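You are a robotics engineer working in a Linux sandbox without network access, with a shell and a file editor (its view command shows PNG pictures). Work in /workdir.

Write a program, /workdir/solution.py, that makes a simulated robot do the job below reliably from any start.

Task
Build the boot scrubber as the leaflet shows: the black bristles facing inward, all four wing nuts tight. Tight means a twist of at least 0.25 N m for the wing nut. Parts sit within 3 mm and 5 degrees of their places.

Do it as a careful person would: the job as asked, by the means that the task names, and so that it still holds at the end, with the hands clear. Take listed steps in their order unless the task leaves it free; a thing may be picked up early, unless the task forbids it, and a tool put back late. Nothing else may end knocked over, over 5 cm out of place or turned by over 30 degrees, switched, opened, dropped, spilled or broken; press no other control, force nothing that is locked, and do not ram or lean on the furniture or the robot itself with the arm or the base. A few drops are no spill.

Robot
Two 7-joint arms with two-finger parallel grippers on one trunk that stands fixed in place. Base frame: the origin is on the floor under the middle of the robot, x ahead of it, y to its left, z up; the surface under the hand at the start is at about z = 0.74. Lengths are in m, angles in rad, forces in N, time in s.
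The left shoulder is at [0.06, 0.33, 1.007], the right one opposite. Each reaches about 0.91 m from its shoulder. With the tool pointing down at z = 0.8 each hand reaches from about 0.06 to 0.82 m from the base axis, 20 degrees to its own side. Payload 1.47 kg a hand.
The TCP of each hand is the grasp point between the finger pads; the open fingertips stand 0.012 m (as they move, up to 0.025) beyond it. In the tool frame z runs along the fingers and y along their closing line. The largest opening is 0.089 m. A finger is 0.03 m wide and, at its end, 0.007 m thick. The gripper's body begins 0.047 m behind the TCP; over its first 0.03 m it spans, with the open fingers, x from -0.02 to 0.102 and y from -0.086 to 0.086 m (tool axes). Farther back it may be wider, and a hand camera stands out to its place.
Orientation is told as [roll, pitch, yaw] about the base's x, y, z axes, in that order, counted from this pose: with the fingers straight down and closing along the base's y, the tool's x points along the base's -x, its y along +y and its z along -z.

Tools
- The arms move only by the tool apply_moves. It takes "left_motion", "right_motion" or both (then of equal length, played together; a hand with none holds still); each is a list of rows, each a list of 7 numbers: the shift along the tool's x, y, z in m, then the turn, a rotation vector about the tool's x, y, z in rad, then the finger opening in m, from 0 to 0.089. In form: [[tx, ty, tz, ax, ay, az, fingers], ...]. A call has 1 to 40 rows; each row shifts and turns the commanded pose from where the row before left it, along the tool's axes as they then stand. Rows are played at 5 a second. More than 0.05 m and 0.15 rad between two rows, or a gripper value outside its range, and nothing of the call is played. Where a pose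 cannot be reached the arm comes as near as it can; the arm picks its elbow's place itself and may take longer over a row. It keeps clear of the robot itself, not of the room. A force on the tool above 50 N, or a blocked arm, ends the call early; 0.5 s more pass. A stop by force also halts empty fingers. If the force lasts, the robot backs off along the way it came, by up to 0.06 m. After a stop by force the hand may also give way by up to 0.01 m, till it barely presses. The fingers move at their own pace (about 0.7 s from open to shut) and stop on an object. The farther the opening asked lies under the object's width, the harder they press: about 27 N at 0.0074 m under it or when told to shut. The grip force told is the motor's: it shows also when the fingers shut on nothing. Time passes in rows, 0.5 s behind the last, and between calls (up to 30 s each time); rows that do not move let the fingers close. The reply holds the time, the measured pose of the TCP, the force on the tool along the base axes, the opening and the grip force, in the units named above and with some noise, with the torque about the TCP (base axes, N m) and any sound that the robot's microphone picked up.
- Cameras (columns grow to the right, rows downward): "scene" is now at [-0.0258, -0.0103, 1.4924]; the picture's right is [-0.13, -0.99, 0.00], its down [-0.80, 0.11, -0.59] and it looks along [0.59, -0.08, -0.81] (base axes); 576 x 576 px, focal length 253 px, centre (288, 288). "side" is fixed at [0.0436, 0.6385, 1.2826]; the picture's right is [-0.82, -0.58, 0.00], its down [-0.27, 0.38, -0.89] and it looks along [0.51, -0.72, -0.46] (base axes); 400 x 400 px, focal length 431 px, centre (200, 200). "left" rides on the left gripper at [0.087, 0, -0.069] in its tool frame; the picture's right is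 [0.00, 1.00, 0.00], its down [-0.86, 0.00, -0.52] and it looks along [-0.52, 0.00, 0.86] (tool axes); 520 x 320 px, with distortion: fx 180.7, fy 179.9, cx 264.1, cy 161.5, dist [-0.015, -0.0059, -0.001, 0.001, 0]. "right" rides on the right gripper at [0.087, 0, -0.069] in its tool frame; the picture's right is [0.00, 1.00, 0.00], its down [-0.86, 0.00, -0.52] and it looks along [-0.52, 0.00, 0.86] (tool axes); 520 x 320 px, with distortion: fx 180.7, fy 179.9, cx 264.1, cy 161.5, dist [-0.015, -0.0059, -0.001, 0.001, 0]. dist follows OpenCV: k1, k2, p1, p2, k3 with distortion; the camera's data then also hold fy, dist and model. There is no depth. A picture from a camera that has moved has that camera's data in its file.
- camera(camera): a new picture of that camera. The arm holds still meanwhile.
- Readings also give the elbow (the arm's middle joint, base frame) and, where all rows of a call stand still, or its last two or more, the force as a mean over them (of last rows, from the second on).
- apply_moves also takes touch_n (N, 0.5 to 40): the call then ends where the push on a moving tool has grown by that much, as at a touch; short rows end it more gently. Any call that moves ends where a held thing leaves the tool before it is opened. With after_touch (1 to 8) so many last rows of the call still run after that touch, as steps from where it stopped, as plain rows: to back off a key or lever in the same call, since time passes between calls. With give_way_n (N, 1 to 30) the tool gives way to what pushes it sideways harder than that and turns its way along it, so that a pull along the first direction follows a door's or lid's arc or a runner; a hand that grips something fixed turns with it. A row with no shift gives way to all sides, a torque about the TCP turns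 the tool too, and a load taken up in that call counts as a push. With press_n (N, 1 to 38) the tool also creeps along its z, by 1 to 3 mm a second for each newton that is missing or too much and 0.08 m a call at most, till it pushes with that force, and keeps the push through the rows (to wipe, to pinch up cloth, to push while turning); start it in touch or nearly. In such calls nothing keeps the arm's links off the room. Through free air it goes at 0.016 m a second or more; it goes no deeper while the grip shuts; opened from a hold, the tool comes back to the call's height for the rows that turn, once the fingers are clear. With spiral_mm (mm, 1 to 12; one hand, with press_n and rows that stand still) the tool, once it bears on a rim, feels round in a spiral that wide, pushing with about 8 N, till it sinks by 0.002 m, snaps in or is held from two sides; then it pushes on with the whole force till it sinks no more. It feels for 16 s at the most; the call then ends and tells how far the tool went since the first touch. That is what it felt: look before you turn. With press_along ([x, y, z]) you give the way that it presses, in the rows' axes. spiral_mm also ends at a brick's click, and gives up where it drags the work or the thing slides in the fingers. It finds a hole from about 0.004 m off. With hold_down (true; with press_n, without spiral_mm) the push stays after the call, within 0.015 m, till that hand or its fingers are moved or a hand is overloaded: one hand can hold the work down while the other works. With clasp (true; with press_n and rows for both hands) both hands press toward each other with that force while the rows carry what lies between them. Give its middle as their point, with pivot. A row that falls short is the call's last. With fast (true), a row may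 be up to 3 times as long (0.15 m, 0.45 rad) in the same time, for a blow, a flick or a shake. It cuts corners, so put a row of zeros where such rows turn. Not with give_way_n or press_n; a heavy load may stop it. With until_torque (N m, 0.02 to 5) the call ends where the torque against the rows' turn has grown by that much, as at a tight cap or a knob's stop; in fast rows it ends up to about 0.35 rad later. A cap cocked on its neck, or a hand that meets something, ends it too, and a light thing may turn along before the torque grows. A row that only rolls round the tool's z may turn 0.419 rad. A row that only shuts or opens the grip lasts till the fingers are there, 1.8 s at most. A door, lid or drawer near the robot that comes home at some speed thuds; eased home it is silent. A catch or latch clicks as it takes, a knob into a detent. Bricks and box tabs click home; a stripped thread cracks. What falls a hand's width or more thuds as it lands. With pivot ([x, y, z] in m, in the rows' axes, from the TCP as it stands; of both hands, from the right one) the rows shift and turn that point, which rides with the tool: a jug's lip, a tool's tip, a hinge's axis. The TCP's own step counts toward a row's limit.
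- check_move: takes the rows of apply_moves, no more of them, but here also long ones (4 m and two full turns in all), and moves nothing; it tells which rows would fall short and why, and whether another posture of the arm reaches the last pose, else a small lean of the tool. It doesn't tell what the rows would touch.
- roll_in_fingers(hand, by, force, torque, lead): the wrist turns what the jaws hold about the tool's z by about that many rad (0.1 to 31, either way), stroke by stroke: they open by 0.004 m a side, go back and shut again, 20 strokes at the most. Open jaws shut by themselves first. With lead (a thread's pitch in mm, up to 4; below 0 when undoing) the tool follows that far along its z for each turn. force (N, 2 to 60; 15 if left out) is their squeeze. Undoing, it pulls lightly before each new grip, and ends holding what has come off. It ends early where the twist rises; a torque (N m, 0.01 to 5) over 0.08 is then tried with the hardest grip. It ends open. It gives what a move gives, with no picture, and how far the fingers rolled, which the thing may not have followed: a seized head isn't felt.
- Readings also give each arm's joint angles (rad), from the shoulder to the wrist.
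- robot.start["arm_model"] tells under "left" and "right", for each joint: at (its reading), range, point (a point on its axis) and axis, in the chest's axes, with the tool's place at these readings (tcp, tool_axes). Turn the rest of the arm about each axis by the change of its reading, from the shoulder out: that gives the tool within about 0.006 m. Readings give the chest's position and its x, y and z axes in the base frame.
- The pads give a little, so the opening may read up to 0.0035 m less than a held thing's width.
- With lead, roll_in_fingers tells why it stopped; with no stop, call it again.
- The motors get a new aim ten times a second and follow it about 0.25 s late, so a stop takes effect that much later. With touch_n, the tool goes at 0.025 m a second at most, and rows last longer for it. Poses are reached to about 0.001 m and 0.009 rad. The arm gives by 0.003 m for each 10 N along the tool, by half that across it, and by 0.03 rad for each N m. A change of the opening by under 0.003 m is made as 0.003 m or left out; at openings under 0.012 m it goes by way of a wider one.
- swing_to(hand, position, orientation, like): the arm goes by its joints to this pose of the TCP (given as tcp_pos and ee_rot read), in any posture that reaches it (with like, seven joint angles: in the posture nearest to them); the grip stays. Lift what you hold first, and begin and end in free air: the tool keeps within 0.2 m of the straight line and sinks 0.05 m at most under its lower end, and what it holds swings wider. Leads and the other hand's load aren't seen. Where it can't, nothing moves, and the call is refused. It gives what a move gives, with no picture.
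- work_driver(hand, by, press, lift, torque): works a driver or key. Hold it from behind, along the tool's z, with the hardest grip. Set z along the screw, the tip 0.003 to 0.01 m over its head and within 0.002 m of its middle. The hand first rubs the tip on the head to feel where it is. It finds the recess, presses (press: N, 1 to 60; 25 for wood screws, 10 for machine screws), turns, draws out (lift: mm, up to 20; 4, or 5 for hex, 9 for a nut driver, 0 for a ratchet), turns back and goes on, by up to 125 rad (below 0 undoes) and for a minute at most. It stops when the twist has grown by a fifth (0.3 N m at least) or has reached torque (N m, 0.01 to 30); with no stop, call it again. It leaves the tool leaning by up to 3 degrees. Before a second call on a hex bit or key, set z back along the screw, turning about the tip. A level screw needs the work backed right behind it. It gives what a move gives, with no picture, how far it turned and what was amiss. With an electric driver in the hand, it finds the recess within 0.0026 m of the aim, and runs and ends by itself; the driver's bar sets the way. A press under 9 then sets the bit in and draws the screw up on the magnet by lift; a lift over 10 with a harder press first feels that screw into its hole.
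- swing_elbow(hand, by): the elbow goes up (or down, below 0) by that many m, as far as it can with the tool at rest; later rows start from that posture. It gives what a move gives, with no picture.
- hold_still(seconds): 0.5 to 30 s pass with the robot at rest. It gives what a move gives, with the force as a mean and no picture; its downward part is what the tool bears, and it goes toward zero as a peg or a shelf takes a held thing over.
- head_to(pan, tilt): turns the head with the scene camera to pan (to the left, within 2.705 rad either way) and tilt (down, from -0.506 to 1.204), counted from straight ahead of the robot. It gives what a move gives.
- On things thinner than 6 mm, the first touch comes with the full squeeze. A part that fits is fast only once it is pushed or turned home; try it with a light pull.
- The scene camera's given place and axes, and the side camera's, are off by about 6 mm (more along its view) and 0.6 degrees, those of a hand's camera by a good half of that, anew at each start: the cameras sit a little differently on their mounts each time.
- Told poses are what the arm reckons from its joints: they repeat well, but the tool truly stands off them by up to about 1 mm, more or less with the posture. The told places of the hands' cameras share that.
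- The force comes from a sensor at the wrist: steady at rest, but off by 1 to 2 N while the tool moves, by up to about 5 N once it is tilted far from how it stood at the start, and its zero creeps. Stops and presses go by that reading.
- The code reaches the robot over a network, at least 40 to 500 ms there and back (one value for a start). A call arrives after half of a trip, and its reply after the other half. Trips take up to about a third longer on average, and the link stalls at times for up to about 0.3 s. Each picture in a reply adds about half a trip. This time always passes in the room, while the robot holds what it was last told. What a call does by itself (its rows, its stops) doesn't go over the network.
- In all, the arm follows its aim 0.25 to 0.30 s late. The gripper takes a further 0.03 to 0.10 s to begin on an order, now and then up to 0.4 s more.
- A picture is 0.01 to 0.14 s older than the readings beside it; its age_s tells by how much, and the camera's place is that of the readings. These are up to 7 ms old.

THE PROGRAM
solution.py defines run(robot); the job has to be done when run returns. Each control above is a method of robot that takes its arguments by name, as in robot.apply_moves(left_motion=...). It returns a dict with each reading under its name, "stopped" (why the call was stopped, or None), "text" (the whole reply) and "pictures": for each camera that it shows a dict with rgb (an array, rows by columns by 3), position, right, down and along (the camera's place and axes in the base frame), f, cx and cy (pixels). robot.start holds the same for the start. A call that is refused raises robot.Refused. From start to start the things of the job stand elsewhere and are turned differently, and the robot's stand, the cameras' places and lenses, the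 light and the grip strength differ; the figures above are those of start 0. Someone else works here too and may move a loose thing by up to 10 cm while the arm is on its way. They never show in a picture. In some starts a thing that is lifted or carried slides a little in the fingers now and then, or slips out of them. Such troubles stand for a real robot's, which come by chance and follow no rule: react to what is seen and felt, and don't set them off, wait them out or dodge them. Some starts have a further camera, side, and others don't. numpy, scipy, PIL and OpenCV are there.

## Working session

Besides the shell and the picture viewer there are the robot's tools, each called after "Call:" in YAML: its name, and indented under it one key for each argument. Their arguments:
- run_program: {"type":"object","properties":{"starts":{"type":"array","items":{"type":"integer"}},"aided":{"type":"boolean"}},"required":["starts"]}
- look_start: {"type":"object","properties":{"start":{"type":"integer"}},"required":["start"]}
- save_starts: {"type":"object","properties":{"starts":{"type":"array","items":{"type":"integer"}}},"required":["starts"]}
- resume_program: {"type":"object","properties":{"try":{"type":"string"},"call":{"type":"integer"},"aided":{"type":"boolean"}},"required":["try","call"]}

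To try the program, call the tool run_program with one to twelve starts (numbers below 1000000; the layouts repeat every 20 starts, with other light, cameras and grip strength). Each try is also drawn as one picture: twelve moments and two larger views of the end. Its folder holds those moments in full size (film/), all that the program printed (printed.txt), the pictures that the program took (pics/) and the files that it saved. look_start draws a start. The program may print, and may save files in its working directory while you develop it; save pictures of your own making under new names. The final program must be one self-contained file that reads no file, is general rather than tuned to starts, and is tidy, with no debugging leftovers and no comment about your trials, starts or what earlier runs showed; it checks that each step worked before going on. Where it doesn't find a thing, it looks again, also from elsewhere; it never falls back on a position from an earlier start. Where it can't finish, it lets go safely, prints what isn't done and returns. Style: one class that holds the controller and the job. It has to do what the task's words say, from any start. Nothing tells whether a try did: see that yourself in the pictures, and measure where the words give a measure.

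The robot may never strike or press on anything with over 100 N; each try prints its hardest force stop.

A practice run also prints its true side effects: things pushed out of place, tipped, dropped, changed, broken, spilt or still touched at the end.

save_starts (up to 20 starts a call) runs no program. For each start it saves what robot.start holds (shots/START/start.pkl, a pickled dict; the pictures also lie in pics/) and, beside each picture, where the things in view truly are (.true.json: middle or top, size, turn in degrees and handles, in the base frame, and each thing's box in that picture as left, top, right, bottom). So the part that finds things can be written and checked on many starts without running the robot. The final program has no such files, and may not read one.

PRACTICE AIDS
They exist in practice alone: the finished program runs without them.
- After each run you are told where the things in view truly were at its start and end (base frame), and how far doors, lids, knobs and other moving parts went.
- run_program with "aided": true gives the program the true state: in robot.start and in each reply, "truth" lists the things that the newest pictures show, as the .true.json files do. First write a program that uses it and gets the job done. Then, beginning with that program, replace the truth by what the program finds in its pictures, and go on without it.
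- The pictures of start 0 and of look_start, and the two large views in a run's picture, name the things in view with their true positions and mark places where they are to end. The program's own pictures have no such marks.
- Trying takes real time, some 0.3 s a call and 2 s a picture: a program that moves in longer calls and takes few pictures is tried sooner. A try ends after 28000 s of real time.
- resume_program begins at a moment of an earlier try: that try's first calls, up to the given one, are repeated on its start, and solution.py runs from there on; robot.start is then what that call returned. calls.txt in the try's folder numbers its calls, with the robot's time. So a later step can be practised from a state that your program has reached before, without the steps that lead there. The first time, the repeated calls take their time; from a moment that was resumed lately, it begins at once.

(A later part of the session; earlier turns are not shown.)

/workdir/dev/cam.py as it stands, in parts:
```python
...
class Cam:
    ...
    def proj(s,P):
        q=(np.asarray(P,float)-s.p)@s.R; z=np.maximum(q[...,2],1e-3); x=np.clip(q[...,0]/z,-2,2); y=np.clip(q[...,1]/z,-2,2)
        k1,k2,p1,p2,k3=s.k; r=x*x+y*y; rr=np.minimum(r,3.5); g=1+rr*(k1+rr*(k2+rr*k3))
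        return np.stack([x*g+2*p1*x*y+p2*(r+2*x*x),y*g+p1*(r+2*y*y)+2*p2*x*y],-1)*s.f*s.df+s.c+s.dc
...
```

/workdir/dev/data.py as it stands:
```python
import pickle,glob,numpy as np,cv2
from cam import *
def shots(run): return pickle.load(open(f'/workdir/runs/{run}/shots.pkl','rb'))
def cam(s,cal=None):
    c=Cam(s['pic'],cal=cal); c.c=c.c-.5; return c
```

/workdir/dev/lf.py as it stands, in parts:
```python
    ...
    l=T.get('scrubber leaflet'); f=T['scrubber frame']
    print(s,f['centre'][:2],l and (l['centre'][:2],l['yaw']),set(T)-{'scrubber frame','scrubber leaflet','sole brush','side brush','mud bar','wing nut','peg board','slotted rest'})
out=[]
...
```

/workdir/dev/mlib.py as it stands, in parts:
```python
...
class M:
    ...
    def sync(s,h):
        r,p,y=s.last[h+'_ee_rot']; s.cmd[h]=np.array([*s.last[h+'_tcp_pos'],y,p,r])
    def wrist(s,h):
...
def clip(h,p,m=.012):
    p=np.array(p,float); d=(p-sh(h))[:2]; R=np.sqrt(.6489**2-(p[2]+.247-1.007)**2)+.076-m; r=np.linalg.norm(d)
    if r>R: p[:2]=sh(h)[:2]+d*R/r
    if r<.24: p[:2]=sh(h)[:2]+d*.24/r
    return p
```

```bash
cd /workdir; for r in runs/009*; do echo $r; grep -h 'EV\|stopped.*above\|blocked' $r/log.txt | cut -c1-260; done; grep -h SHORT runs/009*/log.txt | grep -v None | cut -c1-40,130-330
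```

```text
runs/009_start1
EV slid side brush lift [ 0.  0. -5.] 0 101.4 0.056
EV slid side brush carry [-0.  0. -5.] 0 105.7 0.056
EV slid side brush hover [ 1.  1. -5.] 0 107.2 0.056
EV slid side brush carry [-1. -0. -8.] 0 135.6 0.056
EV slid side brush hover [-2.  0. -7.] 0 137.1 0.056
runs/009_start12
EV slid side brush lift [70. 14. -0.] 0 135.9 0.0281
EV slid side brush carry [70. 13. -1.] 0 139.1 0.0281
EV slid side brush hover [70. 13.  0.] 0 140.8 0.0281
runs/009_start13
EV slid sole brush lift [  -3.    5. -124.] 0 18.9 0.0
EV stop sole brush lift stopped in row 5 (left hand): the held thing left the tool; the commanded pose is now the measured one 0.0 [0.4769 0.3216 0.8894] 18.9
EV   lies {'name': 'sole brush', 'centre': [0.476, 0.316, 0.761], 'size': [0.05, 0.18, 0.042], 'yaw': -129.0, 'tilt': 0, 'foot_top_z': [0.74, 0.782]}
EV slid sole brush carry [ 2. -0.  0.] 0 45.0 0.05
EV slid mud bar lift [ 2. -1.  0.] 0 70.1 0.006
EV slid side brush carry [ 1.  0. -2.] 0 96.8 0.056
EV slid side brush hover [ 0.  0. -3.] 0 98.3 0.056
runs/009_start14
EV slid sole brush lift [-2. -0. -1.] 0 32.1 0.0502
EV slid side brush lift [ 14.  -3. -76.] 0 173.5 0.0
EV stop side brush lift stopped in row 3 (right hand): the held thing left the tool; the commanded pose is now the measured one 0.0 [ 0.4487 -0.4704  0.8434] 173.5
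EV   lies {'name': 'side brush', 'centre': [0.443, -0.484, 0.76], 'size': [0.056, 0.18, 0.04], 'yaw': 171.0, 'tilt': 0, 'foot_top_z': [0.74, 0.78]}
runs/009_start16
runs/009_start2
EV slid side brush carry [ 2. -1.  0.] 0 120.5 0.056
runs/009_start3
EV slid side brush lift [   1.   -3. -125.] 0 112.1 0.0
EV stop side brush lift stopped in row 5 (left hand): the held thing left the tool; the commanded pose is now the measured one 0.0 [0.5633 0.3846 0.893 ] 112.1
EV   lies {'name': 'side brush', 'centre': [0.563, 0.388, 0.76], 'size': [0.056, 0.18, 0.04], 'yaw': 70.0, 'tilt': 0, 'foot_top_z': [0.74, 0.78]}
EV slid side brush hover [ 2.  0. -1.] 1 141.8 0.0561
runs/009_start4
EV slid sole brush lift [   2.   -0. -124.] 0 19.7 0.0
EV stop sole brush lift stopped in row 5 (left hand): the held thing left the tool; the commanded pose is now the measured one 0.0 [0.4582 0.2389 0.8899] 19.7
EV   lies {'name': 'sole brush', 'centre': [0.456, 0.239, 0.761], 'size': [0.05, 0.18, 0.042], 'yaw': -86.0, 'tilt': 0, 'foot_top_z': [0.74, 0.782]}
EV slid side brush lift [   1.    3. -125.] 0 118.3 0.0
EV stop side brush lift stopped in row 5 (right hand): the held thing left the tool; the commanded pose is now the measured one 0.0 [ 0.428  -0.3556  0.8915] 118.3
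EV   lies {'name': 'side brush', 'centre': [0.431, -0.356, 0.76], 'size': [0.056, 0.18, 0.04], 'yaw': -167.0, 'tilt': 0, 'foot_top_z': [0.74, 0.78]}
runs/009_start5
EV slid sole brush lift [-2.  0.  0.] 0 58.8 0.05
EV slid sole brush hover [-2.  0.  1.] 0 63.5 0.05
runs/009_start8
EV slid sole brush hover [-2.  0.  1.] 0 31.7 0.05
EV slid mud bar lift [-0. -0. -4.] 0 84.8 0.006
EV slid mud bar carry [  11.  -45. -144.] 90 88.8 0.0
EV stop mud bar carry stopped in row 16 (left hand): the held thing left the tool; the commanded pose is now the measured one 0.0 [0.4351 0.1018 0.9052] 88.8
EV   lies {'name': 'mud bar', 'centre': [0.43, 0.148, 0.743], 'size': [0.14, 0.006, 0.045], 'yaw': -12.0, 'tilt': 90, 'foot_top_z': [0.74, 0.746]}
go l [0.477  0.322  0.8906 2.4435] r0.41ORT', array([-0.0001, -0.0004, -0.0012]), np.float64(-0.001), 'stopped in row 5 (left hand): the held thing left the tool; the commanded pose is now the measured one', 18.9)
go r [ 0.449  -0.471   0.8926  4.5553] r('SHORT', array([-0.0003,  0.0006, -0.0492]), np.float64(-0.002), 'stopped in row 3 (right hand): the held thing left the tool; the commanded pose is now the measured one', 173.5)
go l [0.563  0.384  0.8926 2.7925] r0.50T', array([0.0003, 0.0006, 0.0004]), np.float64(-0.001), 'stopped in row 5 (left hand): the held thing left the tool; the commanded pose is now the measured one', 112.1)
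go l [0.458  0.239  0.8906 3.1765] r0.40, array([ 0.0002, -0.0001, -0.0007]), np.float64(0.004), 'stopped in row 5 (left hand): the held thing left the tool; the commanded pose is now the measured one', 19.7)
go r [ 0.429  -0.357   0.8926 -1.3614] r] ('SHORT', array([-0.001 ,  0.0014, -0.0011]), np.float64(-0.002), 'stopped in row 5 (right hand): the held thing left the tool; the commanded pose is now the measured one', 118.3)
go l [0.4349 0.1023 0.9046 9.3026] r0.43ORT', array([ 0.0002, -0.0005,  0.0006]), np.float64(0.004), 'stopped in row 16 (left hand): the held thing left the tool; the commanded pose is now the measured one', 88.8)
```

```bash
cd /workdir; tail -22 runs/009_start12/log.txt | cut -c1-200 | head -9; echo; tail -22 runs/009_start14/log.txt | cut -c1-260 | head -12; cd dev; python - <<'E'
from data import *
ims=[]
for r in('009_start12','009_start14'):
    S=shots(r); i=max(i for i,s in enumerate(S) if s['tag']=='pre side brush')
    for s in S[i:i+2]:
        print(r,s['tag'],s['read']['t'],[(o['centre'],o['yaw']) for o in s['truth'] if o['name']=='side brush'])
        ims.append(s['pic']['rgb'][::-1,::-1,::-1])
cv2.imwrite('../view/a0.png',np.hstack(ims))
E
```

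```text
go r [ 0.501  -0.422   0.8926  4.2412] r0.450 w1.84 [0.449, 0.033, -0.661, 2.239, 0.031, 0.876, -1.33] [0.1201, -0.337, 1.298] 
EV slid side brush lift [70. 14. -0.] 0 135.9 0.0281
go r [ 0.389  -0.0535  0.8926  4.7124] r0.430 w2.27 [0.831, -0.031, -0.133, 2.307, -0.002, 0.867, -0.866] [0.0941, -0.3029, 1.3021] 
EV slid side brush carry [70. 13. -1.] 0 139.1 0.0281
go r [ 0.389  -0.0535  0.8876  4.7124] r0.430 w2.27 [0.831, -0.024, -0.133, 2.313, 0.0, 0.852, -0.866] [0.0952, -0.3009, 1.3011] 
EV slid side brush hover [70. 13.  0.] 0 140.8 0.0281
down t=144.8 r [0.3921, -0.0528, 0.8183] [0.002, 0.002, -1.567] F [5.5, 1.0, -0.4] T [0.0, 0.08, 0.34] w 0.0281 26.5 q7 -0.895  {}
  want z 0.8195694273641428
     side brush [0.569, -0.054, 0.812] -180.0 1 [0.792, 0.832]

go l [0.4191 0.0088 0.9    3.1241] r0.482 w3.85 [0.382, 0.117, 0.356, 2.105, -0.051, 0.925, 0.749] [0.13, 0.282, 1.292] 
     side brush [0.42, 0.009, 0.812] -91.0 0 [0.792, 0.832]
     side brush [0.449, -0.471, 0.76] 171.0 0 [0.74, 0.78]
go l [0.4191 0.0088 0.95   3.1241] r0.482 w3.85 [0.377, 0.058, 0.358, 2.023, -0.023, 1.063, 0.73] [0.1141, 0.2892, 1.2969] 
go l [0.24   0.48   1.05   1.5947] r0.234 w0.90 [0.314, -1.117, -0.548, 2.443, -0.492, 1.726, -1.576] [-0.1631, 0.4311, 1.176] 
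go r [ 0.449  -0.471   0.95    4.5553] r0.414 w1.38 [0.307, -0.206, -0.625, 2.274, -0.136, 1.038, -1.658] [0.052, -0.3649, 1.3028] 
go r [ 0.449  -0.471   0.87    4.5553] r0.414 w1.38 [0.311, -0.054, -0.658, 2.396, -0.044, 0.787, -1.735] [0.0941, -0.3531, 1.3021] 
go r [ 0.449  -0.471   0.7676  4.5553] r0.414 w1.38 [0.257, 0.227, -0.578, 2.464, 0.283, 0.475, -1.972] [0.1721, -0.33, 1.2829] ('SHORT', array([ 0.0021, -0.0012,  0.0056]), np.float64(-0.0), None, 169.4)
grip t=171.8 r [0.4488, -0.471, 0.7673] [0.0, 0.0, -1.728] F [0.8, 0.7, 4.0] T [-0.13, 0.0, -0.06] w 0.0768 13.7 q7 -1.972  {}
go r [ 0.449  -0.471   0.8926  4.5553] r0.414 w1.38 [0.309, 0.024, -0.656, 2.407, 0.023, 0.731, -1.775] [0.1159, -0.3458, 1.299] ('SHORT', array([-0.0003,  0.0006, -0.0492]), np.float64(-0.002), 'stopped in row 3 (right hand): the held thing left the tool; the
EV slid side brush lift [ 14.  -3. -76.] 0 173.5 0.0
EV stop side brush lift stopped in row 3 (right hand): the held thing left the tool; the commanded pose is now the measured one 0.0 [ 0.4487 -0.4704  0.8434] 173.5
009_start12 pre side brush 130.7 [([0.569, -0.054, 0.812], -180.0), ([0.501, -0.422, 0.76], -27.0)]
009_start12 lift side brush 135.9 [([0.569, -0.054, 0.812], -180.0), ([0.48, -0.491, 0.885], -27.0)]
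009_start14 pre side brush 166.3 [([0.42, 0.009, 0.812], -91.0), ([0.449, -0.471, 0.76], 171.0)]
009_start14 lift side brush 173.5 [([0.42, 0.009, 0.812], -91.0), ([0.443, -0.484, 0.76], 171.0)]
```

View /workdir/view/a0.png

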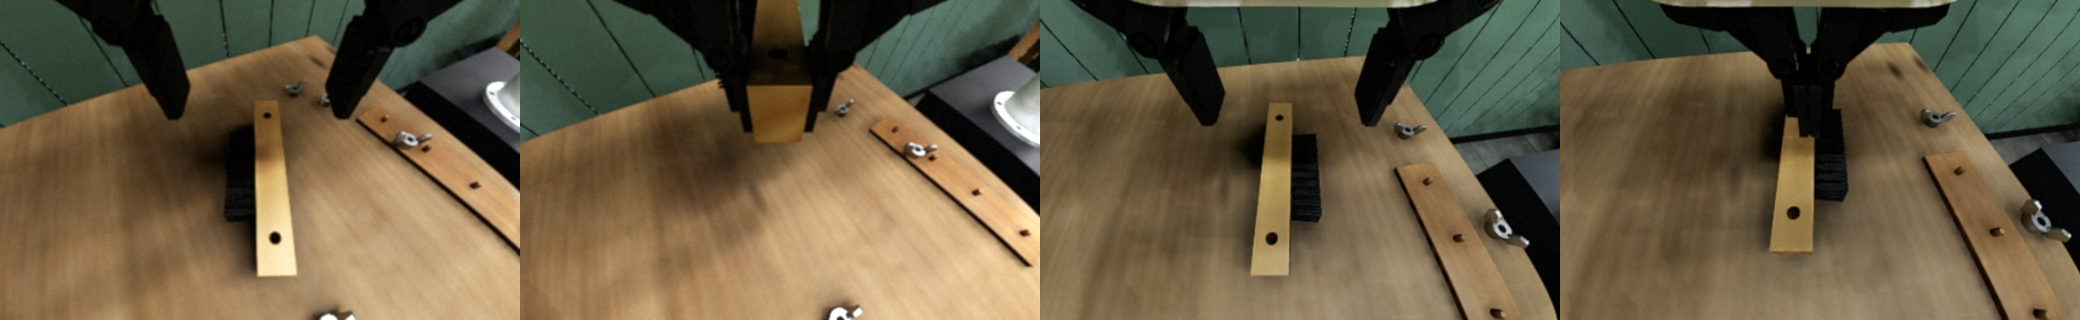

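```bash
cd /workdir/dev; cat > v4.py <<'E'
from data import *
import sys
def feats(rgb):
    a=np.log(cv2.GaussianBlur(rgb.astype(np.float32),(0,0),.8)+6)
    L=a.mean(2); red=a[...,0]-a[...,2]; yel=(a[...,1]-a[...,2])
    return L,red,yel
sel=[('008_start2',31),('008_start2',12),('007_start21',5),('007_start22',13),('009_start8','lost2')]
rows=[]
for r,i in sel:
    S=shots(r); s=S[i] if isinstance(i,int) else [s for s in S if s['tag'].startswith(i)][0]
    rgb=s['pic']['rgb'][::-1,::-1]; L,red,yel=feats(rgb)
    m=(red>.25)&(L>3.8); r0=np.median(red[m]); y0=np.median(yel[m]); L0=np.median(L[m]); print(r0,y0,L0)
    g=lambda v,a,b:cv2.applyColorMap(np.clip((v-a)/(b-a)*255,0,255).astype(np.uint8),cv2.COLORMAP_TURBO)
    rows.append(np.hstack([rgb[...,::-1],g(L-L0,-1.5,1),g(red-r0,-.8,.6),g(yel-y0-(red-r0)*y0/r0,-.15,.25)]))
cv2.imwrite('../view/a0.png',np.vstack(rows))
E
python v4.py
```

```text
0.44117653 0.2951107 4.422055
0.4422419 0.29046297 4.6413336
0.4334936 0.2775712 4.72928
0.62353706 0.3832624 4.543189
0.58397865 0.34113455 4.6868114
```

View /workdir/view/a0.png

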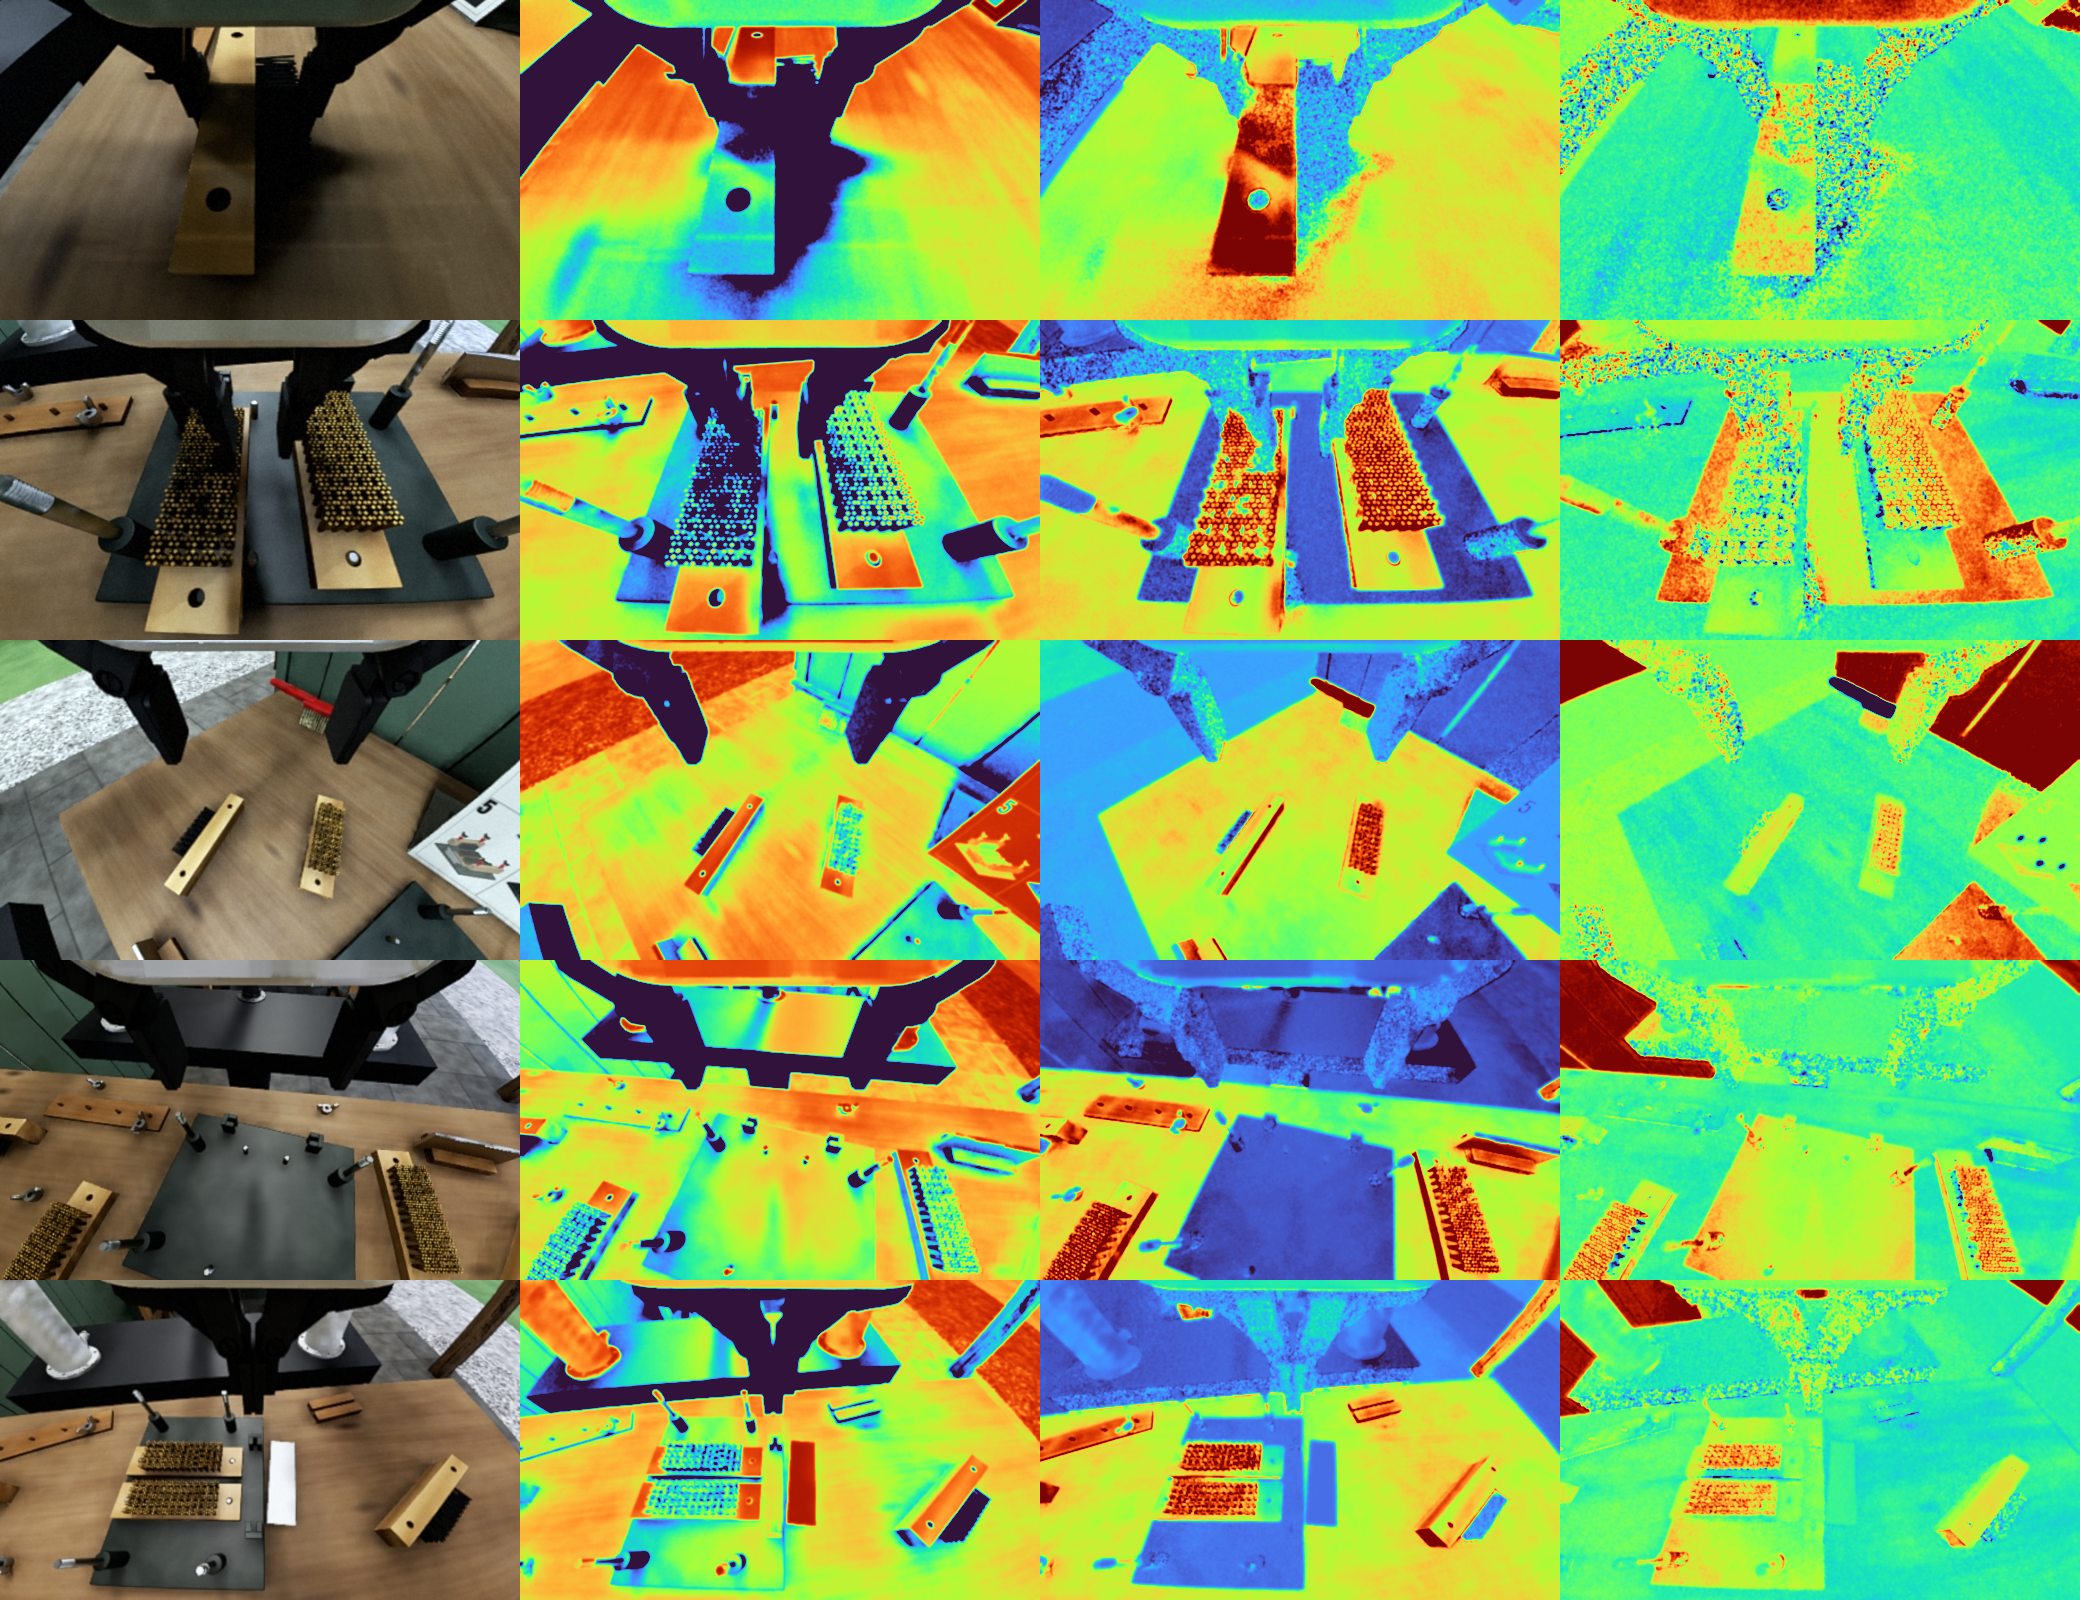

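```bash
cd /workdir/dev; cat > v5.py <<'E'
from data import *
import sys
def feats(rgb):
    a=np.log(cv2.GaussianBlur(rgb.astype(np.float32),(0,0),.6)+6)
    L=a.mean(2); red=a[...,0]-a[...,2]; yel=(a[...,1]-a[...,2])
    return L,red,yel
tiles=[]
for r in sys.argv[1:]:
  S=shots(r)
  for s in S:
    if s['tag']!='wing nut': continue
    c=cam(s); p=np.array(s['read'][s['cam']+'_tcp_pos'])
    o=min([o for o in s['truth'] if o['name']=='wing nut'],key=lambda o:np.linalg.norm((np.array(o['centre'])-(p+c.p)/2)[:2]))
    if o['tilt']<10 and np.random.rand()<.6: continue
    u,v=c.proj(np.array(o['centre'])).astype(int); u=np.clip(u,36,520-36); v=np.clip(v,36,320-36)
    rgb=s['pic']['rgb']; L,red,yel=feats(rgb); m=(red>.25)&(L>3.8); r0=np.median(red[m])
    g=lambda v,a,b:cv2.applyColorMap(np.clip((v-a)/(b-a)*255,0,255).astype(np.uint8),cv2.COLORMAP_TURBO)
    sl=np.s_[v-36:v+36,u-36:u+36]
    t=np.vstack([rgb[sl][...,::-1],g(red-r0,-.8,.6)[sl]]); t=cv2.resize(t,None,fx=2.4,fy=2.4,interpolation=cv2.INTER_CUBIC); cv2.putText(t,f"{r[-2:]} {o['tilt']}",(3,14),0,.5,(0,255,255),1); tiles.append(t)
tiles=tiles[:48]
while len(tiles)%12: tiles.append(tiles[0]*0)
cv2.imwrite('../view/a0.png',np.vstack([np.hstack(tiles[i:i+12]) for i in range(0,len(tiles),12)]))
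E
python v5.py 006_start4 006_start6 006_start9 006_start10 006_start11 006_start15 007_start21 007_start33 007_start34
```

```text
(no output)
```

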